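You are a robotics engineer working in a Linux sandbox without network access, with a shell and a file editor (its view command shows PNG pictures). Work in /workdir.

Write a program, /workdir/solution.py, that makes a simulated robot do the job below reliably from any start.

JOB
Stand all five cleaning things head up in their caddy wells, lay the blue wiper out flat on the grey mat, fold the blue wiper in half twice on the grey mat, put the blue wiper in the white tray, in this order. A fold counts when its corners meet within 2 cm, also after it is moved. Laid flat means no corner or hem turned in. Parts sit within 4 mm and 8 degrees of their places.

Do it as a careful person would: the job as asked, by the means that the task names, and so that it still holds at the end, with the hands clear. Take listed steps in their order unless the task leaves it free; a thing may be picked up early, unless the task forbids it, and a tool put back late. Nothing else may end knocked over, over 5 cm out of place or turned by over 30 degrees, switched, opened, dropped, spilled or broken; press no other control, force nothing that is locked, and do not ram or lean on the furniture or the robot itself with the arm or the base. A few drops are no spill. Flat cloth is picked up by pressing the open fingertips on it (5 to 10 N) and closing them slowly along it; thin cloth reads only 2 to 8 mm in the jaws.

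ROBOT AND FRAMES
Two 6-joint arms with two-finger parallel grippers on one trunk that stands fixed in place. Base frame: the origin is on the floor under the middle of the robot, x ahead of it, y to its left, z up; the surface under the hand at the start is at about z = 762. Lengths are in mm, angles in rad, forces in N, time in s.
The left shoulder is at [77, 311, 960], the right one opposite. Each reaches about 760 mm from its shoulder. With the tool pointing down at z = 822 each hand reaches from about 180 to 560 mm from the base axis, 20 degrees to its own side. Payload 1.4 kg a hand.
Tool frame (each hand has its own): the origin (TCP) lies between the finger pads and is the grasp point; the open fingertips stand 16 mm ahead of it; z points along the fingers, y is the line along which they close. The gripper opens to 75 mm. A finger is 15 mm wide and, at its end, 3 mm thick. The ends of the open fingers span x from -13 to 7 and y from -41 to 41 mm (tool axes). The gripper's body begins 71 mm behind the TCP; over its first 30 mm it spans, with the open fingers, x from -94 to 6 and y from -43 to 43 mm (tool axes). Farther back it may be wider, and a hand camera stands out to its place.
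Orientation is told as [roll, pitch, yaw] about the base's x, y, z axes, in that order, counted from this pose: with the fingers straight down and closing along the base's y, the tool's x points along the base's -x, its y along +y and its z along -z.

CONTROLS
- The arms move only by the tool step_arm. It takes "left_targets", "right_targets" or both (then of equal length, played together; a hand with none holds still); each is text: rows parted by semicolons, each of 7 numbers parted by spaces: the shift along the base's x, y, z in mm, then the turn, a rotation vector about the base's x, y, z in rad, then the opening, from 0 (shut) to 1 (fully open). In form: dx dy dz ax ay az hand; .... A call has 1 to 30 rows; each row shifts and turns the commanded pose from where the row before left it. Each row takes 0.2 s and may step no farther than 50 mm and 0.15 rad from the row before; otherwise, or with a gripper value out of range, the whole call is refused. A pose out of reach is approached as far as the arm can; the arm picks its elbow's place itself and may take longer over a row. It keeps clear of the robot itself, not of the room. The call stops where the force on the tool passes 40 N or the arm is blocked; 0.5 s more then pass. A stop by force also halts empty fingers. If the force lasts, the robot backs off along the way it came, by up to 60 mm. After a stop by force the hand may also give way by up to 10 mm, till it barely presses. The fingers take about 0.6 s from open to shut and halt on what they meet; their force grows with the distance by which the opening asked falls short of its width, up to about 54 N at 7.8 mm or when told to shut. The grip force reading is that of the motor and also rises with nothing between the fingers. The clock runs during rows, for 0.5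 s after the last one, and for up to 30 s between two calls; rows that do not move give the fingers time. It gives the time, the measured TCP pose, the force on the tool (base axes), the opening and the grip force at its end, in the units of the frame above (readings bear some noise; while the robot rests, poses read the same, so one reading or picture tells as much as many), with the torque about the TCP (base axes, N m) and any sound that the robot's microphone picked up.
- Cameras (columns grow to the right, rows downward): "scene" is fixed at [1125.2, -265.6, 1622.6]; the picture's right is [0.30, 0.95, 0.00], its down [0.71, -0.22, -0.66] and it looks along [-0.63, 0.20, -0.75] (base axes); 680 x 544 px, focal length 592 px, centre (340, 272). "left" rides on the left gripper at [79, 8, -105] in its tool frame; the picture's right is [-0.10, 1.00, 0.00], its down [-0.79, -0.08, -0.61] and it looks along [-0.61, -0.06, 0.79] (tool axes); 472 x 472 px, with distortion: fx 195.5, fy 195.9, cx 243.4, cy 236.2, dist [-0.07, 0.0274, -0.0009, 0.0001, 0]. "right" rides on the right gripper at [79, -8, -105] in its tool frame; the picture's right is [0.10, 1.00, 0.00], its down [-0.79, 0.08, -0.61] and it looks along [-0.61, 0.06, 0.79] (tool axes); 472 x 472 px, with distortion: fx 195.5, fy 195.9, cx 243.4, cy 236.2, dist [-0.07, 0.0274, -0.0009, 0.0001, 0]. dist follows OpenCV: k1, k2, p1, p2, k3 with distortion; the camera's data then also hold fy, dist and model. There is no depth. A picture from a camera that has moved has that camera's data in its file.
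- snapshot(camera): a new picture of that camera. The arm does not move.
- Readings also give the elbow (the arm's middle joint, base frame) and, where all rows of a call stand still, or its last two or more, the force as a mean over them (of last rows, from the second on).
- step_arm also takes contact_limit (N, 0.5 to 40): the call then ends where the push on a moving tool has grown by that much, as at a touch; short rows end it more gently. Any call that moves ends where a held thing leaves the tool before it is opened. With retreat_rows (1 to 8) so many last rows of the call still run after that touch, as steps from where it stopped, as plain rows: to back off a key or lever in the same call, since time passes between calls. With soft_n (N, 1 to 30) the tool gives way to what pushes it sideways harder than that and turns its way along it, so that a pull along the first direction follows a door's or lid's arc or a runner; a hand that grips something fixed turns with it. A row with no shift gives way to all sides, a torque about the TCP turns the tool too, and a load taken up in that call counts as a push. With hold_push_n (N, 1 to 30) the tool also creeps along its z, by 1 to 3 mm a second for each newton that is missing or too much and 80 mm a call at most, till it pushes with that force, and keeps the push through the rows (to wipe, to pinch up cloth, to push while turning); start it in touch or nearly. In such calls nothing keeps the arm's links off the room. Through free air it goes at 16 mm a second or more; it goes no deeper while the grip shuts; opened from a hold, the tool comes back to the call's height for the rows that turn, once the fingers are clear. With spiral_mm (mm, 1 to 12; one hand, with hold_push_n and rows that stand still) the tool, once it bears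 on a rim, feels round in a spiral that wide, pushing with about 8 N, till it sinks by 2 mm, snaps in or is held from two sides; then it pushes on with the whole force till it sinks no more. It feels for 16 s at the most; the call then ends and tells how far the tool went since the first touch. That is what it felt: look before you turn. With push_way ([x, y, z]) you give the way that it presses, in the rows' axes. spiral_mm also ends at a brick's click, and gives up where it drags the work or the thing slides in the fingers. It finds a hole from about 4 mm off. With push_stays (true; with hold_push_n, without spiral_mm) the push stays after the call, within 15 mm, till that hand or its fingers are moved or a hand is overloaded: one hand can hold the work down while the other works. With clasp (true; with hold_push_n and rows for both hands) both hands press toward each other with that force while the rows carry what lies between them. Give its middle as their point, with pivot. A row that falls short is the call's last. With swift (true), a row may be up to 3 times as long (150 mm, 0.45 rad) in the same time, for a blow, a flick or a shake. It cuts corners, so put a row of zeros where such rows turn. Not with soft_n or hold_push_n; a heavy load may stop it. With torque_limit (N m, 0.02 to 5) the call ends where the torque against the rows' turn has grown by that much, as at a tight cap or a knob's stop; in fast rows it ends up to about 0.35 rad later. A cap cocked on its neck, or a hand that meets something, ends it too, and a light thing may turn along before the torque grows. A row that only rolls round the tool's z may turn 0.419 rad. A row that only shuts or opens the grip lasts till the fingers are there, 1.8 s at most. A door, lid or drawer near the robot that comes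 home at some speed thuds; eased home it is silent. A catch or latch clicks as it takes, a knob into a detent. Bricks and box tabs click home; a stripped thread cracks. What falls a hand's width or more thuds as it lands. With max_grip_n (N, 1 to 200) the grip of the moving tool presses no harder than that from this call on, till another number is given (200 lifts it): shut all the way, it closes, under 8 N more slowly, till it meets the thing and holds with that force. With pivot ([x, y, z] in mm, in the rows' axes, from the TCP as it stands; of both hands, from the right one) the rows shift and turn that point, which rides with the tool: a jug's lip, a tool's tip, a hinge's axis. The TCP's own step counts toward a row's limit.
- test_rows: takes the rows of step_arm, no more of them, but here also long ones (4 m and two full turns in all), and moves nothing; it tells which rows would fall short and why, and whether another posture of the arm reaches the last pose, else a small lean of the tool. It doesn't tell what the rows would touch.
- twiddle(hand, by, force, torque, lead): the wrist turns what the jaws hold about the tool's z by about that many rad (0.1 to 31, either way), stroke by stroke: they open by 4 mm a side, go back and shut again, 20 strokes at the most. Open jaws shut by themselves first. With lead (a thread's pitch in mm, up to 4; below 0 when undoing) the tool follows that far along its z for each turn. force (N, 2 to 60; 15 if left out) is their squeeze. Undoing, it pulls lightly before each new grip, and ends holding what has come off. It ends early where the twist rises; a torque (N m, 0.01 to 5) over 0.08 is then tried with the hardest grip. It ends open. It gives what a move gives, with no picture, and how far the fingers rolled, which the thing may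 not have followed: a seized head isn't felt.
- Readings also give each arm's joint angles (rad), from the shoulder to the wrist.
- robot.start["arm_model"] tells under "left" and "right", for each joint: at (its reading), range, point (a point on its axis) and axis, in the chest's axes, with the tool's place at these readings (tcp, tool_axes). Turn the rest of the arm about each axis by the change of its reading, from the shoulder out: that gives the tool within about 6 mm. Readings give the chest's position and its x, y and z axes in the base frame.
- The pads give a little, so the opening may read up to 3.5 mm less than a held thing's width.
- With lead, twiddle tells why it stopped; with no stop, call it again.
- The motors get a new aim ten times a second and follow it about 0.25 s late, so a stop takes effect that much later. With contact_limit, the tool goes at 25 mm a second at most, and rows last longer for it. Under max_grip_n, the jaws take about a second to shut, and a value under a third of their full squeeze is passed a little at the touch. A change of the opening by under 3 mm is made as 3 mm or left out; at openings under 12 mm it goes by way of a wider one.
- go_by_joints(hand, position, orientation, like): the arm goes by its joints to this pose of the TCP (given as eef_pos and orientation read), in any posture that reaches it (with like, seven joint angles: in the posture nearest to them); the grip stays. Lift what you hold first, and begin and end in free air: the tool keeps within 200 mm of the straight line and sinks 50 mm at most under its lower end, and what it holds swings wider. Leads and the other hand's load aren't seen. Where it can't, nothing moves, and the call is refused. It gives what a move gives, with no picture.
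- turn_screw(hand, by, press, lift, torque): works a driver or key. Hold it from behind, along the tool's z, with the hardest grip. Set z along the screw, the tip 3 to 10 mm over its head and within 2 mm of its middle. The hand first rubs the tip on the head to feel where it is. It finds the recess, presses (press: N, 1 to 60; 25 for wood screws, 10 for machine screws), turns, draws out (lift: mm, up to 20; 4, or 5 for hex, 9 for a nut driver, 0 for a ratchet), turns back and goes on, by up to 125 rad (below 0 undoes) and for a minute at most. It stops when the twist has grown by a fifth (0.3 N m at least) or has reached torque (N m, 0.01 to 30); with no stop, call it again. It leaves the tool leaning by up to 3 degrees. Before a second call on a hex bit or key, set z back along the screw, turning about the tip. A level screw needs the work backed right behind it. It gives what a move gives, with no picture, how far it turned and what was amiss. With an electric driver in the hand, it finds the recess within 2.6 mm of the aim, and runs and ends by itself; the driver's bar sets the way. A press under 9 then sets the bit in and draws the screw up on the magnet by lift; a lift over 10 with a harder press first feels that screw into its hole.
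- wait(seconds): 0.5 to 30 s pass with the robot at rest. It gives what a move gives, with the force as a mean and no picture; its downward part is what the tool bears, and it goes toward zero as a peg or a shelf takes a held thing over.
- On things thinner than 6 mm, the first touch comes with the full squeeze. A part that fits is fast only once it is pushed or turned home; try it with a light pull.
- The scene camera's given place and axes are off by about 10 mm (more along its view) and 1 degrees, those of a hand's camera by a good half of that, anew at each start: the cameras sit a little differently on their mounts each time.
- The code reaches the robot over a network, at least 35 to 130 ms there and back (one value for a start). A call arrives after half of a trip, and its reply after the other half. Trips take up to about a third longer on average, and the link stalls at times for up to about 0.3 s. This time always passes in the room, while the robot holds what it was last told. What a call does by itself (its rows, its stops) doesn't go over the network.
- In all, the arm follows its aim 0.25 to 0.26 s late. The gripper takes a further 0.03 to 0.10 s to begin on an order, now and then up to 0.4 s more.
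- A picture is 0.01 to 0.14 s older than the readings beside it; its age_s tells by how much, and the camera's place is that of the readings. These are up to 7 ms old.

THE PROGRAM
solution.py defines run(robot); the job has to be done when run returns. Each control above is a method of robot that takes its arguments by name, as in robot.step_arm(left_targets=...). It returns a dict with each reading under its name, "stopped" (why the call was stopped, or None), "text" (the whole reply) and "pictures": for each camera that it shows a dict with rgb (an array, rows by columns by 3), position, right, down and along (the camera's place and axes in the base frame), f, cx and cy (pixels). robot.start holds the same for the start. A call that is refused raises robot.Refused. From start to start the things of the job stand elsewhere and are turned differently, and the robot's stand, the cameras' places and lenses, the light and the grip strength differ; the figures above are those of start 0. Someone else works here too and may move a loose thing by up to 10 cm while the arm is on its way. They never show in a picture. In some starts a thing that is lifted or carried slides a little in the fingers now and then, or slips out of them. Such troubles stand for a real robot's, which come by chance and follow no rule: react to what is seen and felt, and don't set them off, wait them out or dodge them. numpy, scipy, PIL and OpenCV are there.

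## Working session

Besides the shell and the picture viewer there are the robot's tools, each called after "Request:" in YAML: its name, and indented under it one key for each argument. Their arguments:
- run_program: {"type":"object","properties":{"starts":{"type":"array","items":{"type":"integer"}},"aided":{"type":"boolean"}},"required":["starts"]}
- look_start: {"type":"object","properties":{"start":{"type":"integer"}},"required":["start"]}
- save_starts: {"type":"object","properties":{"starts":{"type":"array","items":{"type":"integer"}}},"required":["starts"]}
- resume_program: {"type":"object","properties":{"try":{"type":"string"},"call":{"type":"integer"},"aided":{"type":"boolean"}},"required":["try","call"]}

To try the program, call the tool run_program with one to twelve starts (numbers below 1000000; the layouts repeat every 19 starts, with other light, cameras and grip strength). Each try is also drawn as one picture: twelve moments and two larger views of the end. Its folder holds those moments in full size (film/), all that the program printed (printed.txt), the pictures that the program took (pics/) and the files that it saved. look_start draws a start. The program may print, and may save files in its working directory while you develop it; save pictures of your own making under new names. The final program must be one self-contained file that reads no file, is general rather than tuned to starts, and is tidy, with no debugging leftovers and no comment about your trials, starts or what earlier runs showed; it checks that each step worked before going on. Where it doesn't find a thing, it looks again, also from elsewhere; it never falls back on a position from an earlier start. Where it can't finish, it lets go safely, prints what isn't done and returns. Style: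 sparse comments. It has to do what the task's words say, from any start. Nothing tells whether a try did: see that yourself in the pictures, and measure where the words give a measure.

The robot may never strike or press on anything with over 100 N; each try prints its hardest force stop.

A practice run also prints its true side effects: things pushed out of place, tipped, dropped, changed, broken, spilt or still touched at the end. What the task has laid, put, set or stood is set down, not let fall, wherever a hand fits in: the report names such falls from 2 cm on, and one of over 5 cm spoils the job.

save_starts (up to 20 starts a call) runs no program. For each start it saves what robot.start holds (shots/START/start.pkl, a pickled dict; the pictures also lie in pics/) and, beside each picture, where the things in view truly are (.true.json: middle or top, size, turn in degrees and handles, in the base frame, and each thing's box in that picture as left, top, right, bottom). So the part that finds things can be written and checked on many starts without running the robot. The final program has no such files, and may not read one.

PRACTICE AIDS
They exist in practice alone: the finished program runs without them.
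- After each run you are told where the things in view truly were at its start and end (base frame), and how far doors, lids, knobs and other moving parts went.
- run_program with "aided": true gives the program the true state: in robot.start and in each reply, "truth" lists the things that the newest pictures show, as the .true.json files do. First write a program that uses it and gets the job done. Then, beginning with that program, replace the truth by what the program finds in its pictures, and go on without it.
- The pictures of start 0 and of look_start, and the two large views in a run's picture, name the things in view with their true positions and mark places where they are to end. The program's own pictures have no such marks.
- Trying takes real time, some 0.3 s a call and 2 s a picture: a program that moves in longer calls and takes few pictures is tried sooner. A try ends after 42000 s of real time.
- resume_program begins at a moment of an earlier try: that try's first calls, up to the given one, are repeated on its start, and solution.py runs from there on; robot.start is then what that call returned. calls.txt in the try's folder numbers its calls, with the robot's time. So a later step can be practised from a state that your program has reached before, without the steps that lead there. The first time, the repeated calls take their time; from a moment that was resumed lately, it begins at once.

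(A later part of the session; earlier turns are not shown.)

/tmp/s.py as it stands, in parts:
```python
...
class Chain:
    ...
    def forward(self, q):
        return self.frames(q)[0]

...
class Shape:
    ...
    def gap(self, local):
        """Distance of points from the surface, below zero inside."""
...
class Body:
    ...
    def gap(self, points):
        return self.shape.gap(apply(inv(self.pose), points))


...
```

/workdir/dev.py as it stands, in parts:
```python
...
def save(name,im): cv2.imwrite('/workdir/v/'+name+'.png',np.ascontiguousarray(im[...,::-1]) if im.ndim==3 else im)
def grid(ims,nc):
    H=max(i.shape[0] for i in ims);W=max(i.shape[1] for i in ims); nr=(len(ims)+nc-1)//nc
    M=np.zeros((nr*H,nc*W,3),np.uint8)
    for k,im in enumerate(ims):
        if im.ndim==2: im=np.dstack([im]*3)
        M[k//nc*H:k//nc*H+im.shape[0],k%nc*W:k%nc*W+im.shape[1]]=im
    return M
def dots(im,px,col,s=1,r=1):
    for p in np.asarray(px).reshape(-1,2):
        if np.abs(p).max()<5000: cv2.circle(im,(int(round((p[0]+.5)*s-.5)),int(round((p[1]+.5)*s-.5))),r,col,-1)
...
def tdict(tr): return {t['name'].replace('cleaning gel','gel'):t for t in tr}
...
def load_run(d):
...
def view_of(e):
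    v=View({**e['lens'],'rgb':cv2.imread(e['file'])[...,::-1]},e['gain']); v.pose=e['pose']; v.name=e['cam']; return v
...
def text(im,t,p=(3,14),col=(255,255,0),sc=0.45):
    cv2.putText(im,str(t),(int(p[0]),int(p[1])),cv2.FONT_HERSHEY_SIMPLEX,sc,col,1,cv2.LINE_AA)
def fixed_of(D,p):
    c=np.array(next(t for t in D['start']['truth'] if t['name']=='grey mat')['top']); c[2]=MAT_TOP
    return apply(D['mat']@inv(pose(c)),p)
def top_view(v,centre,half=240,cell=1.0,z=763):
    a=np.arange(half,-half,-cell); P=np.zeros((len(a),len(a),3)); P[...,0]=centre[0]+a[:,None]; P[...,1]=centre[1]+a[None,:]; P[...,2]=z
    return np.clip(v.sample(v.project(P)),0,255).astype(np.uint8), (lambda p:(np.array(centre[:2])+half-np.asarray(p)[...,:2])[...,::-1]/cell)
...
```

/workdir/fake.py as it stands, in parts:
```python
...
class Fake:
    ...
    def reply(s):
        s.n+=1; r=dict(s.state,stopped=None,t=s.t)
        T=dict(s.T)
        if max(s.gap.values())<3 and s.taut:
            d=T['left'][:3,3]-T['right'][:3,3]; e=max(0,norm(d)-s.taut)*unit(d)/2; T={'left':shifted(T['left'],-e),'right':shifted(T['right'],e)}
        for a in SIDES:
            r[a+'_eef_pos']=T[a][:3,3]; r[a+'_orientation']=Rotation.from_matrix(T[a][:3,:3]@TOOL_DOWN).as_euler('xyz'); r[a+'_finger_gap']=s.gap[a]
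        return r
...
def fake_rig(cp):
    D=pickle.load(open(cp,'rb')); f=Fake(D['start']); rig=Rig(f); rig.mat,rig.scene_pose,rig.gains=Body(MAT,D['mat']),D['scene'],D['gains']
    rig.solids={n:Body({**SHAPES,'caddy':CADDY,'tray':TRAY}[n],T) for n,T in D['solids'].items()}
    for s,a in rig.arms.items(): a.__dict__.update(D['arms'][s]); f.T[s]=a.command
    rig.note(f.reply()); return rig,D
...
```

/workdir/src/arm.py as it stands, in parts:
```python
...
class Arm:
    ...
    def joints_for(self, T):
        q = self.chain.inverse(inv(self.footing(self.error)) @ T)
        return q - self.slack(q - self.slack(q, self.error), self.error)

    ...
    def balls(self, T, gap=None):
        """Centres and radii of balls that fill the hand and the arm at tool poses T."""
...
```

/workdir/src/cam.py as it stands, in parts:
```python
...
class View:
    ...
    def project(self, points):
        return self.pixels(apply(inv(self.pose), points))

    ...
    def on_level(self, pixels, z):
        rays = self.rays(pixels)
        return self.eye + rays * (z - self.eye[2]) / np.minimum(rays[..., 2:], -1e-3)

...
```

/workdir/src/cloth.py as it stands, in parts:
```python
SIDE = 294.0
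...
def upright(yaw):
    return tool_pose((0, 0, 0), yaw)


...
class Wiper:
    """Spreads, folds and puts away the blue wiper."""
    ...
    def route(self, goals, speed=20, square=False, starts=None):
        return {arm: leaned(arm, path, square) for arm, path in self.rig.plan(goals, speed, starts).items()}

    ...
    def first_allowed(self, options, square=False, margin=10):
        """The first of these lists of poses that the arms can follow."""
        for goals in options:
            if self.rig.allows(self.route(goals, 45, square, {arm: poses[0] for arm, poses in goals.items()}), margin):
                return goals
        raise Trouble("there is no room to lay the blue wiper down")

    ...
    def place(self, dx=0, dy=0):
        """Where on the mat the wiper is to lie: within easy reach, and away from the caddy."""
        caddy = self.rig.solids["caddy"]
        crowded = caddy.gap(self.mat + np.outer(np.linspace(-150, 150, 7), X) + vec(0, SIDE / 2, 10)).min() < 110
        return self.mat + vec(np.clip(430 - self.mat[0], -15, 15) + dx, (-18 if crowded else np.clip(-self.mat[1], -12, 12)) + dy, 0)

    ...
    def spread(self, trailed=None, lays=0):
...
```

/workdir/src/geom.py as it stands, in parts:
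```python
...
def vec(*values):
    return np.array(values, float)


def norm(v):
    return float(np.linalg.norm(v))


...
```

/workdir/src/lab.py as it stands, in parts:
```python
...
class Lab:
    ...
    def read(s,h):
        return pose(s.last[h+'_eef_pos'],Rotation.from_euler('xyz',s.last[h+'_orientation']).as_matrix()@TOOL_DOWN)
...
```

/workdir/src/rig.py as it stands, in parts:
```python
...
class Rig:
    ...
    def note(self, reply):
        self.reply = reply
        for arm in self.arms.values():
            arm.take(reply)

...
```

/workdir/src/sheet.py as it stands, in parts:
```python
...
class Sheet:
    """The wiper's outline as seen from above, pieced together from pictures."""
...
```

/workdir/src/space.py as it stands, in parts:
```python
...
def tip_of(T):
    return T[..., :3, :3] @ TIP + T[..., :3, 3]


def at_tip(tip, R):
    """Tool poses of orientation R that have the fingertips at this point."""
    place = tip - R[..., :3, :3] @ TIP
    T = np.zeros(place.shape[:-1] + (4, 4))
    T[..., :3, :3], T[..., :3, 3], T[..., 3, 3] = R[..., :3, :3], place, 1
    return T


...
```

```bash
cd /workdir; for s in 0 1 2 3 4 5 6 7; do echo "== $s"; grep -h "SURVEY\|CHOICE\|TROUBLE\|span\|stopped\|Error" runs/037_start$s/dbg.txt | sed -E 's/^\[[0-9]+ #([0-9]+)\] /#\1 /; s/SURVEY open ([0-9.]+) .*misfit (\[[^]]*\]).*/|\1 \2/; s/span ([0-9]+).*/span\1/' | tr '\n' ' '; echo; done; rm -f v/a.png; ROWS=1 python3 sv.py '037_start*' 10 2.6
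```

```text
== 0
#48 |0.27 [175.2  29.2] #48 CHOICE drag [3] [0.] #62 |0.46 [115.   27.7] #62 CHOICE tip [1] [3.] #77 span363 #88 |0.48 [114.4  41.2] #88 CHOICE hem [0 1] [3. 5.] #107 span204 #118 |0.94 [26.1  8.6] #118 CHOICE hem [2 3] [4. 1.] #136 span217 #147 |0.96 [7.2 8.6] 
== 1
#45 |0.23 [157.7  43.5] #45 CHOICE drag [3] [3.] #51 stopped stopped in row 6 (right hand): the held thing left the tool; the commanded pose is now the measured one [] #58 |0.49 [184.8  28. ] #58 CHOICE tip [1] [4.] #74 span374 #85 |0.42 [115.5 212.4] #85 CHOICE hem [0 1] [1. 9.] #102 span175 #114 |0.45 [269.7  14.7] #114 CHOICE hem [0 1] [ 2. 14.] #133 span204 #145 |0.72 [123.6  22. ] #145 CHOICE hem [2 3] [2. 4.] #163 span218 #174 |0.88 [40.6 10.6] #174 CHOICE hem [0 1] [28. 16.] #193 span221 #205 |0.86 [53.2 14. ] #205 CHOICE drag [1] [102.] #218 |0.4 [146.9  39.9] #218 CHOICE tip [0] [4.] #233 span290 #244 |0.35 [234.7  49.8] #244 CHOICE hem [1 0] [ 4. 26.] #267 span202 #279 |0.54 [ 97.8 107.8] 
== 2
#48 |0.3 [157.6  19.6] #48 CHOICE drag [3] [7.] #61 |0.44 [152.4  45.3] #61 CHOICE tip [1] [2.] #71 TROUBLE the fingers don't hold the blue wiper l reach 0.28 0/18 j3 beam 89 room 89 alcohol dispenser apart 117 #77 |0.45 [107.1  28.9] #77 CHOICE drag [1] [5.] #90 |0.45 [106.  109.4] #90 CHOICE tip [3] [9.] #106 span378 #117 |0.47 [273.3  32.2] #117 CHOICE hem [0 3] [2. 4.] #135 span219 #146 |0.51 [247.8  41.6] #146 CHOICE hem [0 3] [0. 2.] #165 span220 #176 |0.5 [277.4  30.6] #176 CHOICE hem [0 3] [1. 3.] #194 span216 #206 |0.49 [281.8  26.7] #206 CHOICE hem [0 3] [2. 3.] #217 TROUBLE a move lies beyond the left arm's reach l reach 0.29 0/17 j3 beam 179 room 51 caddy apart 94 #225 |0.47 [275.7  40.7] #225 CHOICE drag [3] [2.] #237 |0.39 [207.3  16.5] #237 CHOICE tip [1] [4.] #239 TROUBLE the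 hands can't get at the blue wiper l reach 0.10 17/18 j5 beam 173 room 111 caddy apart 152 #245 |0.41 [204.7  20.8] 
== 3
#48 |0.27 [169.1  24.7] #48 CHOICE drag [3] [5.] #59 TROUBLE the fingers don't hold the blue wiper r reach 0.31 0/15 j3 beam 110 room 110 alcohol dispenser apart 396 #63 |0.28 [164.7  17.2] #63 CHOICE drag [3] [1.] #75 |0.41 [170.9  60. ] #75 CHOICE tip [1] [3.] #90 span338 #101 |0.53 [183.6  13.4] #101 CHOICE hem [0 1] [1. 6.] #118 span186 #129 |0.84 [44.5 18.1] #129 CHOICE hem [2 3] [3. 1.] #147 span217 #158 |0.96 [11.3 30.6] #158 CHOICE hem [0 1] [ 3. 36.] #175 span173 #176 TROUBLE there is no room to lay the blue wiper down r reach 0.11 0/12 j3 beam 174 room 148 alcohol dispenser; l reach 0.11 0/12 j3 beam 174 room 148 alcohol dispenser apart 3 #182 |0.33 [199.4  16. ] #182 CHOICE drag [2] [4.] #184 TROUBLE the hands can't get at the blue wiper r reach 0.09 22/23 j2 beam 147 room 147 alcohol dispenser apart 155 #186 |0.33 [200.6  14.8] #186 CHOICE drag [1] [31.] #188 TROUBLE the hands can't get at the blue wiper r reach 0.24 21/22 j2 beam 127 room 127 alcohol dispenser apart 183 #190 |0.33 [199.6  14.3] 
== 4
#48 |0.25 [160.8  31.2] #48 CHOICE drag [3] [26.] #62 |0.4 [115.1  21.6] #62 CHOICE tip [1] [60.] #68 TROUBLE the blue wiper isn't where it was seen l reach 0.25 0/12 j3 beam 129 room 129 alcohol dispenser apart 70 #74 |0.41 [111.2  26.6] #74 CHOICE drag [1] [61.] #87 |0.35 [152.3  57.6] #87 CHOICE tip [3] [2.] #99 span291 #110 |0.48 [169.3  32. ] #110 CHOICE hem [2 3] [4. 9.] #130 span216 #143 |0.78 [91.3 22.2] #143 CHOICE hem [0 1] [3. 2.] #161 span217 #172 |0.97 [6.1 9.6] 
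== 5
#48 |0.26 [167.3  37.9] #48 CHOICE drag [3] [1.] #61 |0.38 [122.7  23.6] #61 CHOICE tip [1] [65.] #75 span286 #86 |0.51 [230.6  19. ] #86 CHOICE hem [2 1] [3. 1.] #106 span229 #118 |0.96 [18.5  4.9] #118 CHOICE hem [0 3] [1. 4.] #136 span215 #147 |0.98 [5.  5.7] 
== 6
#48 |0.27 [160.5  19.3] #48 CHOICE drag [3] [20.] #60 |0.48 [105.9  31.3] #60 CHOICE tip [1] [3.] #75 span336 #86 |0.53 [176.6  28.7] #86 CHOICE hem [0 1] [ 2. 14.] #104 span209 #115 |0.95 [11.9  7.6] #115 CHOICE hem [2 3] [ 4. 14.] #133 span194 #144 |0.89 [24.7 22. ] #144 CHOICE hem [0 1] [12.  3.] #162 span202 #164 stopped None ['row 11 (row 11: the arm would meet the other arm; short by 18.0 mm and 0.017 rad)'] #164 TROUBLE the arms were stopped with the blue wiper r reach 0.02 10/38 j3 beam 163 room 148 alcohol dispenser; l reach 0.03 10/38 j3 beam 163 room 133 flux pen apart 21 #165 stopped None ['row 7 (row 7: the arm would meet the other arm; short by 14.0 mm and 0.0 rad)', 'row 7 (row 7: the arm would meet the other arm; short by 14.0 mm and 0.0 rad)'] #167 stopped None ['row 1 (row 1: the arm would meet the other arm; short by 5.0 mm and 0.0 rad)'] #168 stopped None ['row 1 (row 1: the arm would meet the other arm; short by 42.0 mm and 0.122 rad)']     raise Trouble(f"the {arm.side} arm was stopped on its way") <run_path>.Trouble: the left arm was stopped on its way 
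== 7
#48 |0.27 [162.9  31.9] #48 CHOICE drag [3] [29.] #62 |0.43 [139.5  26.9] #62 CHOICE tip [1] [6.] #77 span340 #88 |0.56 [230.9  18.3] #88 CHOICE hem [0 1] [1. 1.] #106 span204 #117 |0.93 [16.4  7.4] #117 CHOICE hem [2 3] [7. 4.] #135 span218 #146 |0.96 [10.4 20. ] #146 CHOICE hem [0 1] [1. 1.] #166 span219 #177 |0.98 [ 6.5 11.5] 
```

View /workdir/v/a.png

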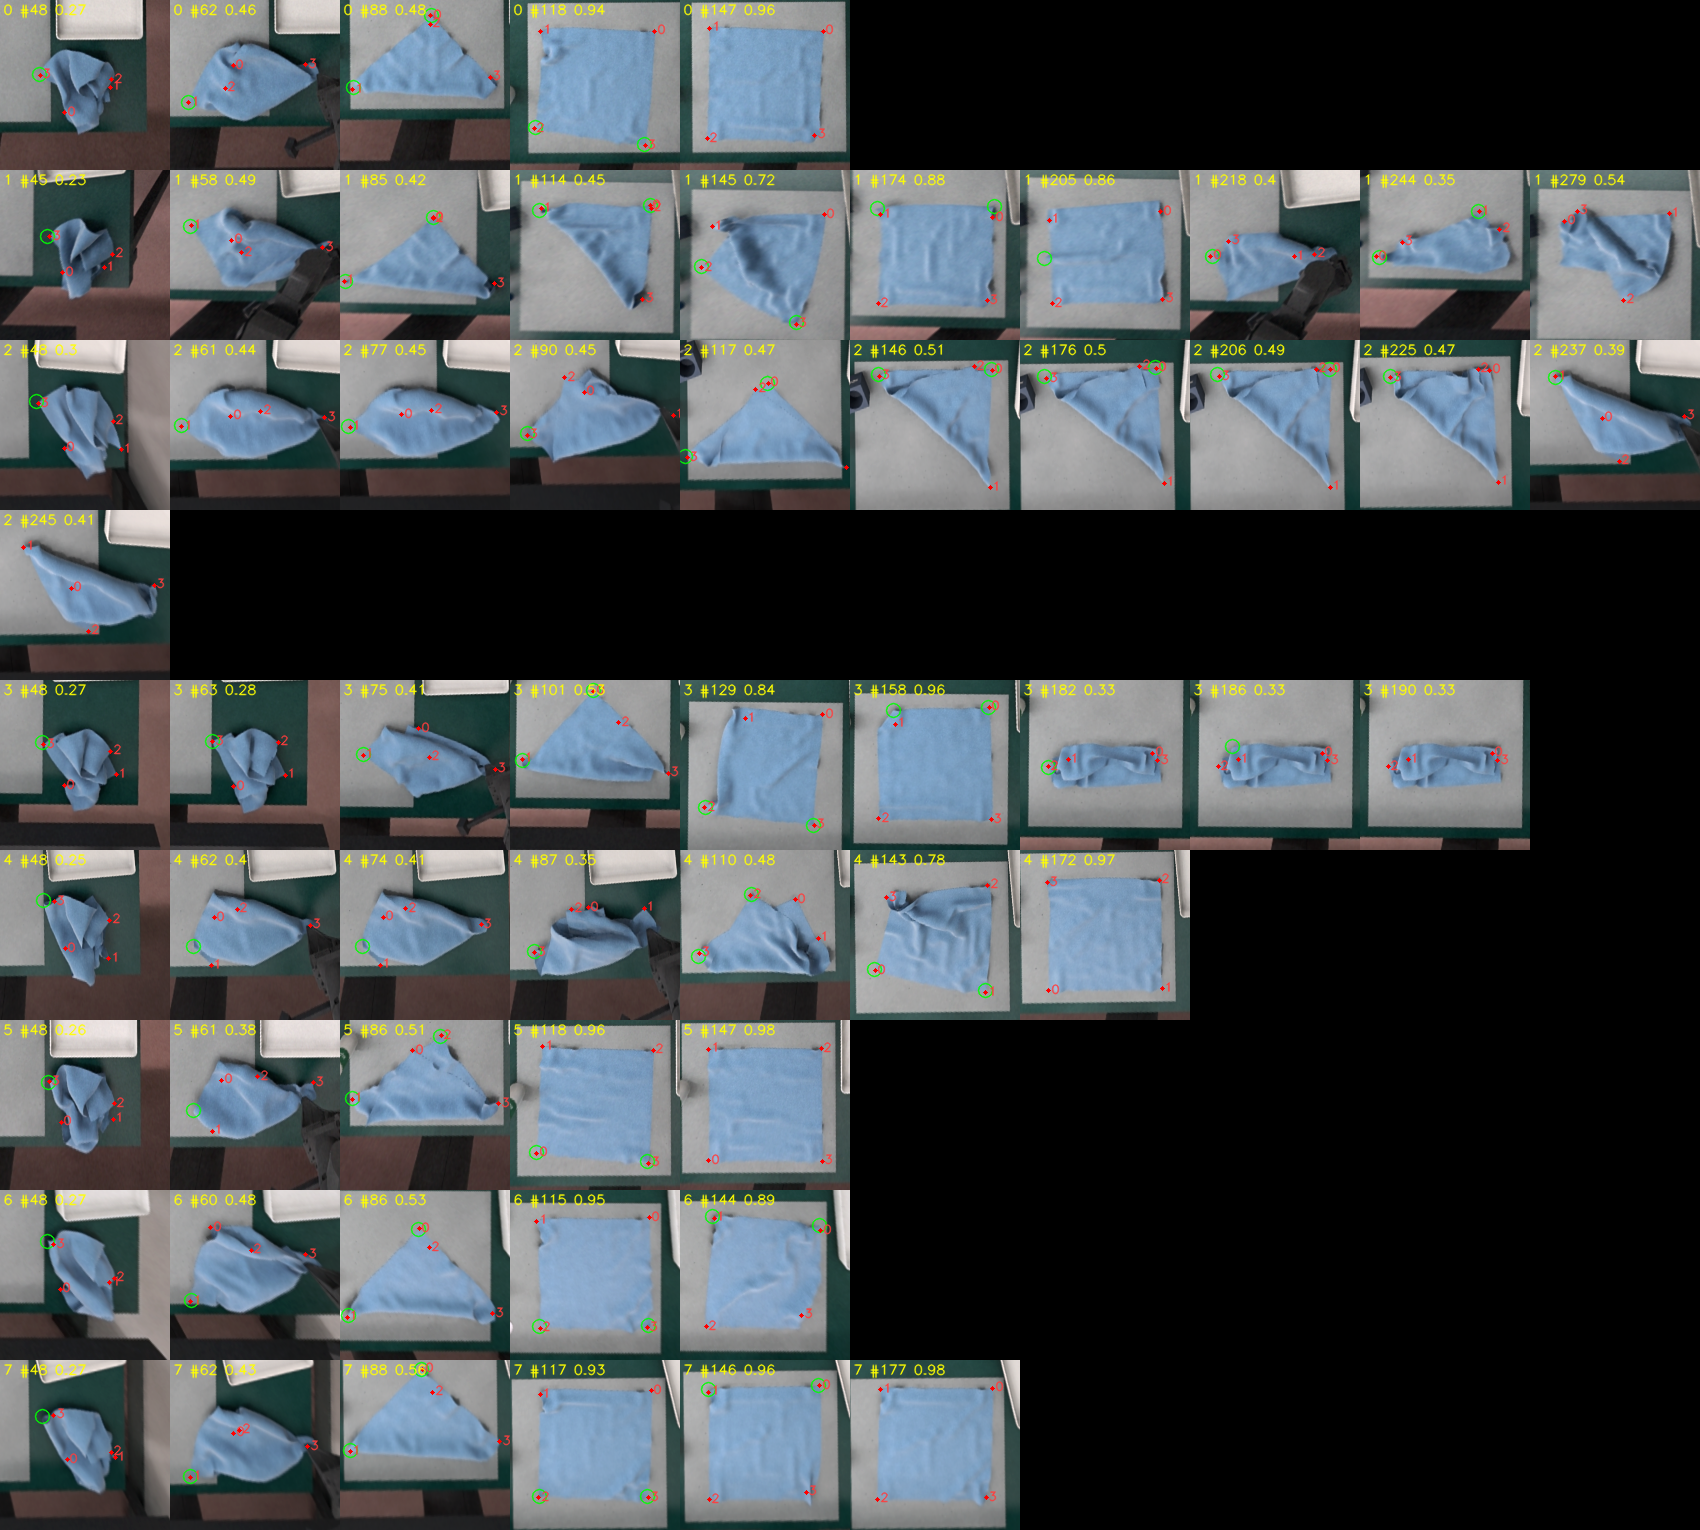

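```bash
cd /workdir && for s in 0 1 2 3 4 5 6 7; do echo -n "== $s "; grep -h "SURVEY\|CHOICE\|GAP" runs/037_start$s/dbg.txt | sed -E 's/^\[[0-9]+ #([0-9]+)\] //; s/SURVEY open ([0-9.]+) .*/|\1/; s/CHOICE ([a-z]+).*/\1/; s/lifted (.)[a-z]+ GAP /\1/' | tr '\n' ' '; echo; done; cat sh.py; rm -f v/a.png; python3 sh.py 037_start0 hover,pressed,lifted,opened 8 0.5
```

```text
== 0 |0.27 drag r1.5 |0.46 tip l1.5 |0.48 hem r1.9 l2.2 |0.94 hem r1.9 l1.9 |0.96 
== 1 |0.23 drag r1.8 |0.49 tip l1.6 |0.42 hem r4.4 l2.2 |0.45 hem r2.0 l2.2 |0.72 hem r1.9 l1.9 |0.88 hem r1.8 l2.0 |0.86 drag r2.3 |0.4 tip l2.2 |0.35 hem r1.6 l1.6 |0.54 
== 2 |0.3 drag r2.1 |0.44 tip l0.0 |0.45 drag r1.9 |0.45 tip l1.7 |0.47 hem r2.1 l2.1 |0.51 hem r1.9 l1.7 |0.5 hem r2.3 l1.7 |0.49 hem |0.47 drag r2.1 |0.39 tip |0.41 
== 3 |0.27 drag r0.0 |0.28 drag r1.8 |0.41 tip l1.8 |0.53 hem r1.8 l1.8 |0.84 hem r1.8 l1.8 |0.96 hem r2.2 l2.2 |0.33 drag |0.33 drag |0.33 
== 4 |0.25 drag r2.3 |0.4 tip |0.41 drag r2.0 |0.35 tip l2.3 |0.48 hem r2.0 l1.7 |0.78 hem r1.7 l1.7 |0.97 
== 5 |0.26 drag r1.8 |0.38 tip l6.6 |0.51 hem r2.1 l1.9 |0.96 hem r1.8 l1.8 |0.98 
== 6 |0.27 drag r2.0 |0.48 tip l1.7 |0.53 hem r1.7 l2.0 |0.95 hem r1.7 l1.7 |0.89 hem r1.7 l1.7 
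== 7 |0.27 drag r1.8 |0.43 tip l1.4 |0.56 hem r1.8 l1.8 |0.93 hem r1.8 l1.8 |0.96 hem r1.8 l1.1 |0.98 
exec(open('dev.py').read())
# sh.py run tags(comma) [ncols] [scale]: crops round the wiper
D=load_run('runs/'+sys.argv[1]); tags=sys.argv[2].split(','); s=float(sys.argv[4]) if len(sys.argv)>4 else 2; ims=[]
for e in D['log']:
    if not e['tag'] or not any(e['tag'].startswith(t) for t in tags): continue
    v=view_of(e); t=tdict(e['truth'] or []).get('blue wiper'); im=np.clip(v.image*1.15,0,255).astype(np.uint8)
    if e['cam']=='scene':
        im=up(im,s); m=v.project(D['mat'][:3,3]).astype(int)
        if t: px=v.project(fixed_of(D,np.array(t['own_corners']))); m=px.mean(0).astype(int); dots(im,px,(255,0,0),s,2)
        m=np.clip(m,(130,110),(550,434)); im=np.ascontiguousarray(im[int((m[1]-110)*s):int((m[1]+110)*s),int((m[0]-130)*s):int((m[0]+130)*s)])
    else:
        im=np.ascontiguousarray(up(im,s)[int(110*s):int(330*s),int(110*s):int(370*s)])
    text(im,f"#{e['n']} {e['cam']} {e['tag']} "+(str(t['lies_open']) if t else '')); ims.append(im)
save('a',grid(ims,int(sys.argv[3]) if len(sys.argv)>3 else 4))
```

View /workdir/v/a.png

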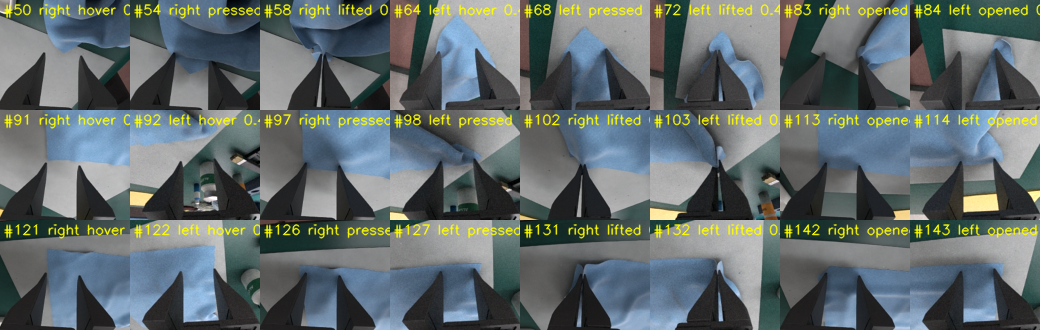

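```bash
cd /workdir && cat dev.py | head -60; cat > an3.py <<'E'
exec(open('dev.py').read())
ims=[]
for run,n in [('037_start0',118),('037_start0',147),('037_start7',117),('037_start7',146),('037_start7',177),('037_start3',158),('037_start1',174),('037_start6',144)]:
    D=load_run('runs/'+run); e=next(e for e in D['log'] if e['n']==n); v=view_of(e); S=Sheet(v)
    im,f=top_view(v,S.middle,half=175,cell=0.8); im=np.ascontiguousarray(np.clip((im-40)*1.5,0,255).astype(np.uint8))
    t=tdict(e['truth']).get('blue wiper')
    for k,p in enumerate(fixed_of(D,np.array(t['own_corners']))): q=f(v.on_level(v.project(p),763)); dots(im,q,(255,0,0),r=2); text(im,f'{k} z{p[2]-761:.0f}',q+3,(255,60,60),0.4)
    text(im,f'{run} {n}'); ims.append(im)
save('a',grid(ims,4))
E
rm -f v/a.png; python3 an3.py
```

```text
import pickle,sys,glob,os,json
for f in open('/workdir/parts.txt').read().split(): exec(open(f'/workdir/src/{f}.py').read())
np.set_printoptions(precision=2,suppress=True,linewidth=170)
def save(name,im): cv2.imwrite('/workdir/v/'+name+'.png',np.ascontiguousarray(im[...,::-1]) if im.ndim==3 else im)
def grid(ims,nc):
    H=max(i.shape[0] for i in ims);W=max(i.shape[1] for i in ims); nr=(len(ims)+nc-1)//nc
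    M=np.zeros((nr*H,nc*W,3),np.uint8)
    for k,im in enumerate(ims):
        if im.ndim==2: im=np.dstack([im]*3)
        M[k//nc*H:k//nc*H+im.shape[0],k%nc*W:k%nc*W+im.shape[1]]=im
    return M
def dots(im,px,col,s=1,r=1):
    for p in np.asarray(px).reshape(-1,2):
        if np.abs(p).max()<5000: cv2.circle(im,(int(round((p[0]+.5)*s-.5)),int(round((p[1]+.5)*s-.5))),r,col,-1)
def up(im,s): return cv2.resize(im,None,fx=s,fy=s,interpolation=cv2.INTER_CUBIC)
def truth_pose(t):
    n=t['name']; c=np.array(t['centre']); L=t['size'][2]; yaw=np.radians(t['yaw'])
    R=rot(yaw*Z)
    if t['tilt']>45: R=R@rot(np.pi/2*X)
    return pose(c-R[:,2]*L/2,R)
def tdict(tr): return {t['name'].replace('cleaning gel','gel'):t for t in tr}
def outline_im(v,bodies,s=3,reach=2,box=None,others=()):
    im=up(np.clip(v.image,0,255).astype(np.uint8),s); allp=[]
    for b in bodies:
        p=b.shape.outline(apply(inv(b.pose),v.eye))[0]; w=apply(b.pose,p); w=w[~hidden(w,v.eye,[x for x in (*bodies,*others) if x.shape.length>3])]
        px=v.project(w); px=px[v.shows(px)]; allp.append(px); dots(im,px,(255,0,0),s)
        m=match_outline(v,b,reach,[x for x in (*bodies,*others) if x.shape.length>3])
        if m is not None: dots(im,m[1],(0,255,0),s)
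    if box=='auto':
        a=np.concatenate(allp)
        if len(a): lo=np.maximum(a.min(0)-12,0).astype(int); hi=(a.max(0)+12).astype(int); im=im[lo[1]*s:hi[1]*s,lo[0]*s:hi[0]*s]
    return im
def load_run(d):
    D=pickle.load(open(d+'/log.pkl','rb'))
    files={}
    for f in sorted(glob.glob(d+'/pics/*.png')):
        b=os.path.basename(f)
        if not b.startswith('000'): files.setdefault(b[4:-4],[]).append(f)
    cnt={}
    for e in D['log']:
        cnt[e['cam']]=cnt.get(e['cam'],0)+1
    idx={c:len(files[c])-cnt[c] for c in cnt}
    for e in D['log']:
        e['file']=files[e['cam']][idx[e['cam']]]; idx[e['cam']]+=1
    return D
def view_of(e):
    v=View({**e['lens'],'rgb':cv2.imread(e['file'])[...,::-1]},e['gain']); v.pose=e['pose']; v.name=e['cam']; return v
def lines(im,px,col,s=1,closed=False,w=1):
    cv2.polylines(im,[np.round(((np.asarray(px)+.5)*s-.5)*16).astype(np.int32)],closed,col,w,cv2.LINE_AA,4)
def text(im,t,p=(3,14),col=(255,255,0),sc=0.45):
    cv2.putText(im,str(t),(int(p[0]),int(p[1])),cv2.FONT_HERSHEY_SIMPLEX,sc,col,1,cv2.LINE_AA)
def fixed_of(D,p):
    c=np.array(next(t for t in D['start']['truth'] if t['name']=='grey mat')['top']); c[2]=MAT_TOP
    return apply(D['mat']@inv(pose(c)),p)
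def top_view(v,centre,half=240,cell=1.0,z=763):
    a=np.arange(half,-half,-cell); P=np.zeros((len(a),len(a),3)); P[...,0]=centre[0]+a[:,None]; P[...,1]=centre[1]+a[None,:]; P[...,2]=z
    return np.clip(v.sample(v.project(P)),0,255).astype(np.uint8), (lambda p:(np.array(centre[:2])+half-np.asarray(p)[...,:2])[...,::-1]/cell)
def cloth_sheet(d,tags=None,top=True,cell=1.3,cams=('scene',)):
    D=load_run(d); ims=[]
    for e in D['log']:
```

View /workdir/v/a.png

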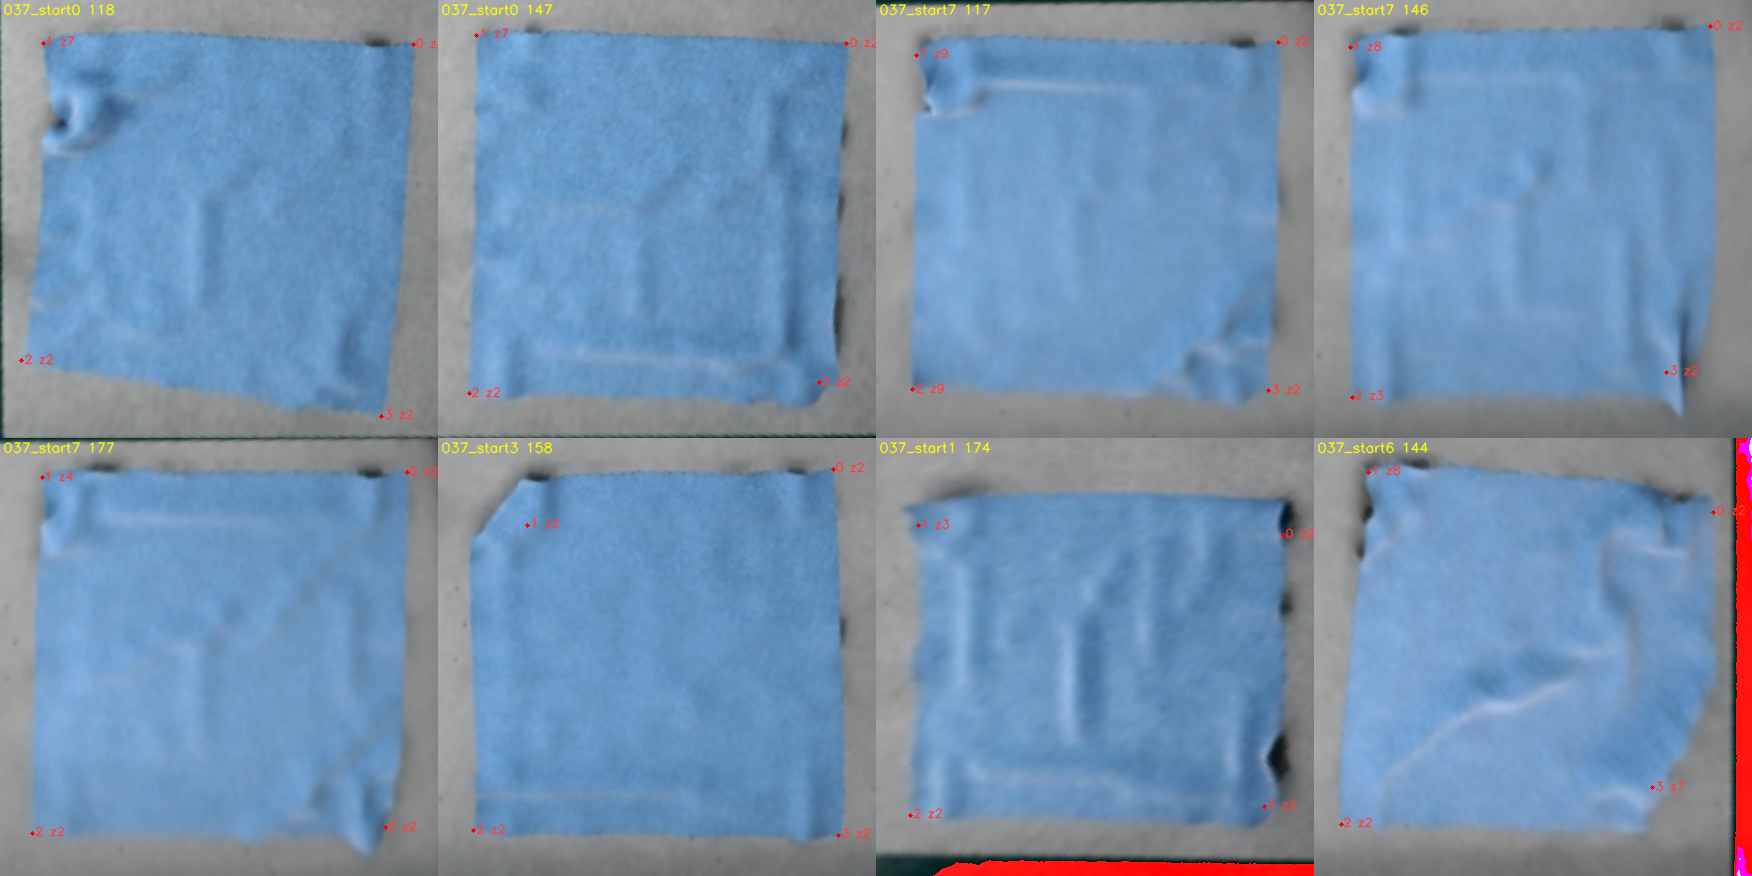

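```bash
cd /workdir
grep -n "^16[0-9]" runs/037_start6/calls.txt | cut -c1-330; cat fake.py an2.py
```

```text
160:160 250.4 s step_arm
161:161 251.3 s step_arm
162:162 252.3 s step_arm
163:163 252.4 s snapshot
164:164 255.2 s step_arm
165:165 257.3 s step_arm
166:166 258.7 s step_arm
167:167 259.5 s step_arm
168:168 260.3 s step_arm
exec(open('dev.py').read())
class Fake:
    """kinematic stand-in"""
    class Refused(Exception): pass
    def __init__(s,start):
        s.start=start; s.n=0; s.truth=None; s.t=0; s.state={k:v for k,v in start.items() if k.startswith(('left','right'))}
        s.T={a:pose(start[a+'_eef_pos'],Rotation.from_euler('xyz',start[a+'_orientation']).as_matrix()@TOOL_DOWN) for a in SIDES}; s.gap={a:75 for a in SIDES}; s.taut=None
    def reply(s):
        s.n+=1; r=dict(s.state,stopped=None,t=s.t)
        T=dict(s.T)
        if max(s.gap.values())<3 and s.taut:
            d=T['left'][:3,3]-T['right'][:3,3]; e=max(0,norm(d)-s.taut)*unit(d)/2; T={'left':shifted(T['left'],-e),'right':shifted(T['right'],e)}
        for a in SIDES:
            r[a+'_eef_pos']=T[a][:3,3]; r[a+'_orientation']=Rotation.from_matrix(T[a][:3,:3]@TOOL_DOWN).as_euler('xyz'); r[a+'_finger_gap']=s.gap[a]
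        return r
    def step_arm(s,**k):
        for a in SIDES:
            if a+'_targets' in k:
                rows=[np.array(r.split(),float) for r in k[a+'_targets'].split(';')]
                for r in rows:
                    assert norm(r[:3])<=50 and norm(r[3:6])<=0.15 and 0<=r[6]<=1
                    s.T[a]=nudged(s.T[a],r[:6]); s.gap[a]=max(2,75*r[6])
        s.t+=0.2*len(rows)+0.5; return s.reply()
    def wait(s,seconds): return s.reply()
    def snapshot(s,camera):
        p=s.start['pictures'][camera]; return dict(pictures={camera:{**p,'rgb':np.zeros((8,8,3),np.uint8)}})
def log(*a): print(*a)
def record(*a): pass
def checkpoint(*a,**k): pass
def judge(*a): pass
def report(*a): pass
def fake_rig(cp):
    D=pickle.load(open(cp,'rb')); f=Fake(D['start']); rig=Rig(f); rig.mat,rig.scene_pose,rig.gains=Body(MAT,D['mat']),D['scene'],D['gains']
    rig.solids={n:Body({**SHAPES,'caddy':CADDY,'tray':TRAY}[n],T) for n,T in D['solids'].items()}
    for s,a in rig.arms.items(): a.__dict__.update(D['arms'][s]); f.T[s]=a.command
    rig.note(f.reply()); return rig,D
def logged_sheet(run,n):
    return Sheet(view_of(next(e for e in load_run(run)['log'] if e['n']==n)))
Sheet.refine=lambda *a:None
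exec(open('fake.py').read())
log=lambda *a:None
for st in (0,1,2,3,4,5,6,7,9,11,13,16):
    run=f'runs/036_start{st}'; cp=sorted(glob.glob(run+'/cp*spread.pkl'))[0]; rig,D=fake_rig(cp); w=Wiper(rig); w.sheet=logged_sheet(run,D['n']); rig.robot.taut=330
    def sv(z=0):
        t=w.right.tip; S=w.sheet; G=S.GRID-t; S.blue=np.float32((G[...,1]>0)&(np.abs(G[...,0])<np.minimum(G[...,1]*.3,375-G[...,1]))); S.trace(); return S
    w.survey=sv
    try: w.lay_triangle(); rig.park(); print(st,rig.mat.pose[:2,3].round(),'ok',round(rig.robot.t))
    except Trouble as t: print(st,rig.mat.pose[:2,3].round(),'TROUBLE',t,why())
```

```bash
cd /workdir && ls runs/037_start6 runs/037_start6/film; cat > an4.py <<'E'
exec(open('fake.py').read())
run='runs/037_start6'; cp=sorted(glob.glob(run+'/cp*spread.pkl'))[-1]; rig,D=fake_rig(cp); w=Wiper(rig); L=load_run(run)['log']
e=next(e for e in L if e['n']==163)
for s,a in rig.arms.items(): a.command=a.chain.forward(e['joints'][s]); rig.robot.T[s]=a.command; rig.robot.gap[s]=2; print(s,e['tools'][s][:3,3],e['tools'][s][:3,2],e['joints'][s])
rig.note(rig.robot.reply()); span=202; yaws={w.right:0,w.left:0}; way=1
poses = lambda spots, span: {arm: [at_tip(spot + arm.sign * span / 2 * Y, upright(yaws[arm])) for spot in spots] for arm in yaws}
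steps = lambda drag: ((SIDE + drag, SIDE + 12), (drag + 20, 40), (drag - 20, 20), (0, 6))
shifts = ((0, 0), (15, 0), (-15, 0), (0, -15), (30, 0), (-30, 0), (-15, -25), (15, -25), (0, -50))
lays = w.first_allowed((poses([w.place(dx, dy) + vec(way * (SIDE / 2 - 10 - back), 0, z) for back, z in steps(drag)], span) for drag in (80, 55) for dx, dy in shifts), True, 5)
P=w.route(lays,20,True)
(a,ra),(b,rb)=[arm.balls(P[arm]) for arm in (w.left,w.right)]
d=np.linalg.norm(a[:,:,None]-b[:,None],axis=-1)-ra[:,None]-rb
for k in range(0,24): i,j=np.unravel_index(d[k].argmin(),d[k].shape); print(k+1,tip_of(P[w.left][k]),P[w.left][k][:3,2],round(d[k].min()),i-len(ra),j-len(ra),a[k,i],b[k,j], 'wrist',norm(a[k,-2]-b[k,-2]).__round__(),'fore',norm(a[k,-3]-b[k,-3]).__round__(), w.left.joints_for(P[w.left][k]))
E
python3 an4.py
```

```text
runs/037_start6:
calls.txt
cp_0047_cal.pkl
cp_0048_spread.pkl
cp_0086_spread.pkl
cp_0115_spread.pkl
cp_0144_spread.pkl
dbg.txt
film
film.png
log.pkl
pics
printed.txt
solution.py

runs/037_start6/film:
00_0s.png
01_13s.png
02_39s.png
03_66s.png
04_82s.png
05_100s.png
06_117s.png
07_142s.png
08_166s.png
09_187s.png
10_218s.png
11_260s.png
left [ 396.39   79.45 1095.01] [ 0.47 -0.04 -0.88] [0.69 0.3  1.03 1.31 1.91 0.57]
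right [ 397.18 -124.03 1094.92] [ 0.48  0.04 -0.87] [0.53 0.25 1.1  1.35 1.77 0.44]
1 [ 382.75   78.42 1079.47] [ 0.45 -0.04 -0.89] 65 -2 -2 [ 371.15   54.79 1281.13] [ 363.67 -113.99 1275.8 ] wrist 169 fore 250 [0.72 0.27 1.07 1.34 1.91 0.6 ]
2 [ 363.74   78.02 1078.1 ] [ 0.44 -0.04 -0.9 ] 62 -2 -2 [ 353.62   52.64 1279.48] [ 349.95 -112.76 1274.75] wrist 166 fore 248 [0.75 0.22 1.14 1.35 1.92 0.64]
3 [ 344.72   77.62 1076.77] [ 0.43 -0.03 -0.9 ] 58 -2 -2 [ 335.95   50.43 1277.79] [ 332.88 -111.41 1273.35] wrist 162 fore 247 [0.79 0.18 1.19 1.36 1.92 0.68]
4 [ 325.69   77.21 1075.47] [ 0.43 -0.03 -0.9 ] 54 -2 -2 [ 314.73   48.15 1275.94] [ 312.43 -109.88 1271.68] wrist 158 fore 247 [0.84 0.12 1.26 1.36 1.95 0.73]
5 [ 306.65   76.81 1074.19] [ 0.44 -0.02 -0.9 ] 50 -2 -2 [ 293.31   45.78 1274.  ] [ 288.55 -108.14 1269.63] wrist 154 fore 247 [0.89 0.08 1.31 1.36 1.97 0.78]
6 [ 287.62   76.41 1072.95] [ 0.46 -0.02 -0.89] 46 -2 -2 [ 268.24   43.28 1271.65] [ 261.19 -106.12 1266.89] wrist 150 fore 248 [0.96 0.02 1.37 1.36 2.01 0.84]
7 [ 268.57   76.01 1071.74] [ 0.49 -0.02 -0.87] 41 -2 -2 [ 239.48   40.62 1268.48] [ 233.59 -103.91 1263.64] wrist 145 fore 249 [ 1.04 -0.03  1.44  1.36  2.07  0.92]
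8 [ 249.53   75.61 1070.56] [ 0.58 -0.01 -0.81] 35 -2 -2 [ 196.89   37.54 1261.22] [ 195.99 -101.03 1256.96] wrist 139 fore 251 [ 1.17 -0.1   1.53  1.34  2.2   1.03]
9 [ 230.49   75.21 1069.41] [ 0.65 -0.01 -0.76] 29 -2 -2 [ 157.56   34.5  1251.65] [ 161.35  -98.09 1249.12] wrist 133 fore 248 [ 1.3  -0.13  1.59  1.37  2.31  1.16]
10 [ 211.45   74.8  1068.29] [ 0.68 -0.   -0.74] 24 -2 -2 [ 127.84   32.03 1244.12] [ 132.57  -95.53 1242.29] wrist 128 fore 238 [ 1.41 -0.14  1.6   1.43  2.37  1.29]
11 [ 192.41   74.4  1067.2 ] [ 0.63 -0.   -0.78] 21 -2 -2 [ 117.55   30.42 1245.89] [ 115.97  -94.04 1241.17] wrist 125 fore 229 [ 1.45 -0.12  1.57  1.5   2.32  1.35]
12 [ 206.11   74.4  1053.9 ] [ 0.58  0.   -0.82] 23 -2 -2 [ 147.04   31.13 1239.78] [ 141.39  -95.52 1234.16] wrist 127 fore 235 [ 1.34 -0.13  1.61  1.41  2.24  1.23]
13 [ 219.81   74.4  1040.6 ] [ 0.46  0.   -0.89] 27 -2 -2 [ 190.39   32.5  1234.74] [ 179.87  -97.9  1229.71] wrist 131 fore 236 [ 1.2  -0.1   1.62  1.35  2.09  1.09]
14 [ 233.51   74.4  1027.3 ] [ 0.31  0.   -0.95] 32 -2 -2 [ 240.82   34.23 1224.42] [ 225.18 -100.58 1221.9 ] wrist 136 fore 228 [ 1.04 -0.02  1.58  1.35  1.91  0.96]
15 [ 247.21   74.4  1014.  ] [ 0.17  0.   -0.99] 36 -2 -2 [ 287.08   35.93 1207.69] [ 266.85 -102.9  1208.83] wrist 140 fore 218 [0.92 0.08 1.53 1.36 1.77 0.86]
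16 [ 260.91   74.4  1000.7 ] [ 0.07  0.   -1.  ] 40 -2 -2 [ 322.06   37.32 1189.05] [ 301.25 -104.72 1192.99] wrist 144 fore 210 [0.84 0.16 1.5  1.37 1.69 0.78]
17 [274.61  74.4  987.4 ] [ 0.02  0.   -1.  ] 41 -2 -2 [ 346.47   38.31 1172.16] [ 331.79 -106.25 1175.86] wrist 145 fore 204 [0.79 0.23 1.48 1.36 1.65 0.73]
18 [288.31  74.4  974.1 ] [-0.  0. -1.] 43 -2 -2 [ 364.16   39.02 1157.47] [ 358.6  -107.53 1158.41] wrist 147 fore 199 [0.76 0.28 1.48 1.32 1.64 0.7 ]
19 [302.01  74.4  960.8 ] [-0.  0. -1.] 44 -2 -2 [ 378.54   39.56 1144.1 ] [ 378.84 -108.41 1142.67] wrist 148 fore 198 [0.73 0.32 1.48 1.28 1.64 0.67]
20 [315.71  74.4  947.5 ] [-0.  0. -1.] 45 -2 -2 [ 392.87   40.08 1130.72] [ 395.87 -109.08 1128.05] wrist 149 fore 197 [0.71 0.36 1.48 1.24 1.64 0.65]
21 [329.41  74.4  934.2 ] [-0.  0. -1.] 46 -2 -2 [ 407.13   40.57 1117.35] [ 409.82 -109.55 1114.74] wrist 150 fore 196 [0.69 0.4  1.47 1.21 1.64 0.63]
22 [343.11  74.4  920.9 ] [-0.  0. -1.] 47 -2 -2 [ 421.34   41.03 1103.98] [ 423.74 -110.   1101.43] wrist 151 fore 196 [0.66 0.45 1.45 1.18 1.64 0.61]
23 [356.81  74.4  907.6 ] [-0.  0. -1.] 48 -2 -2 [ 435.51   41.47 1090.6 ] [ 437.63 -110.42 1088.14] wrist 152 fore 196 [0.64 0.5  1.43 1.15 1.64 0.58]
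24 [370.51  74.4  894.3 ] [-0.  0. -1.] 49 -2 -2 [ 449.62   41.88 1077.24] [ 451.5  -110.82 1074.85] wrist 153 fore 195 [0.62 0.55 1.4  1.12 1.64 0.57]
```

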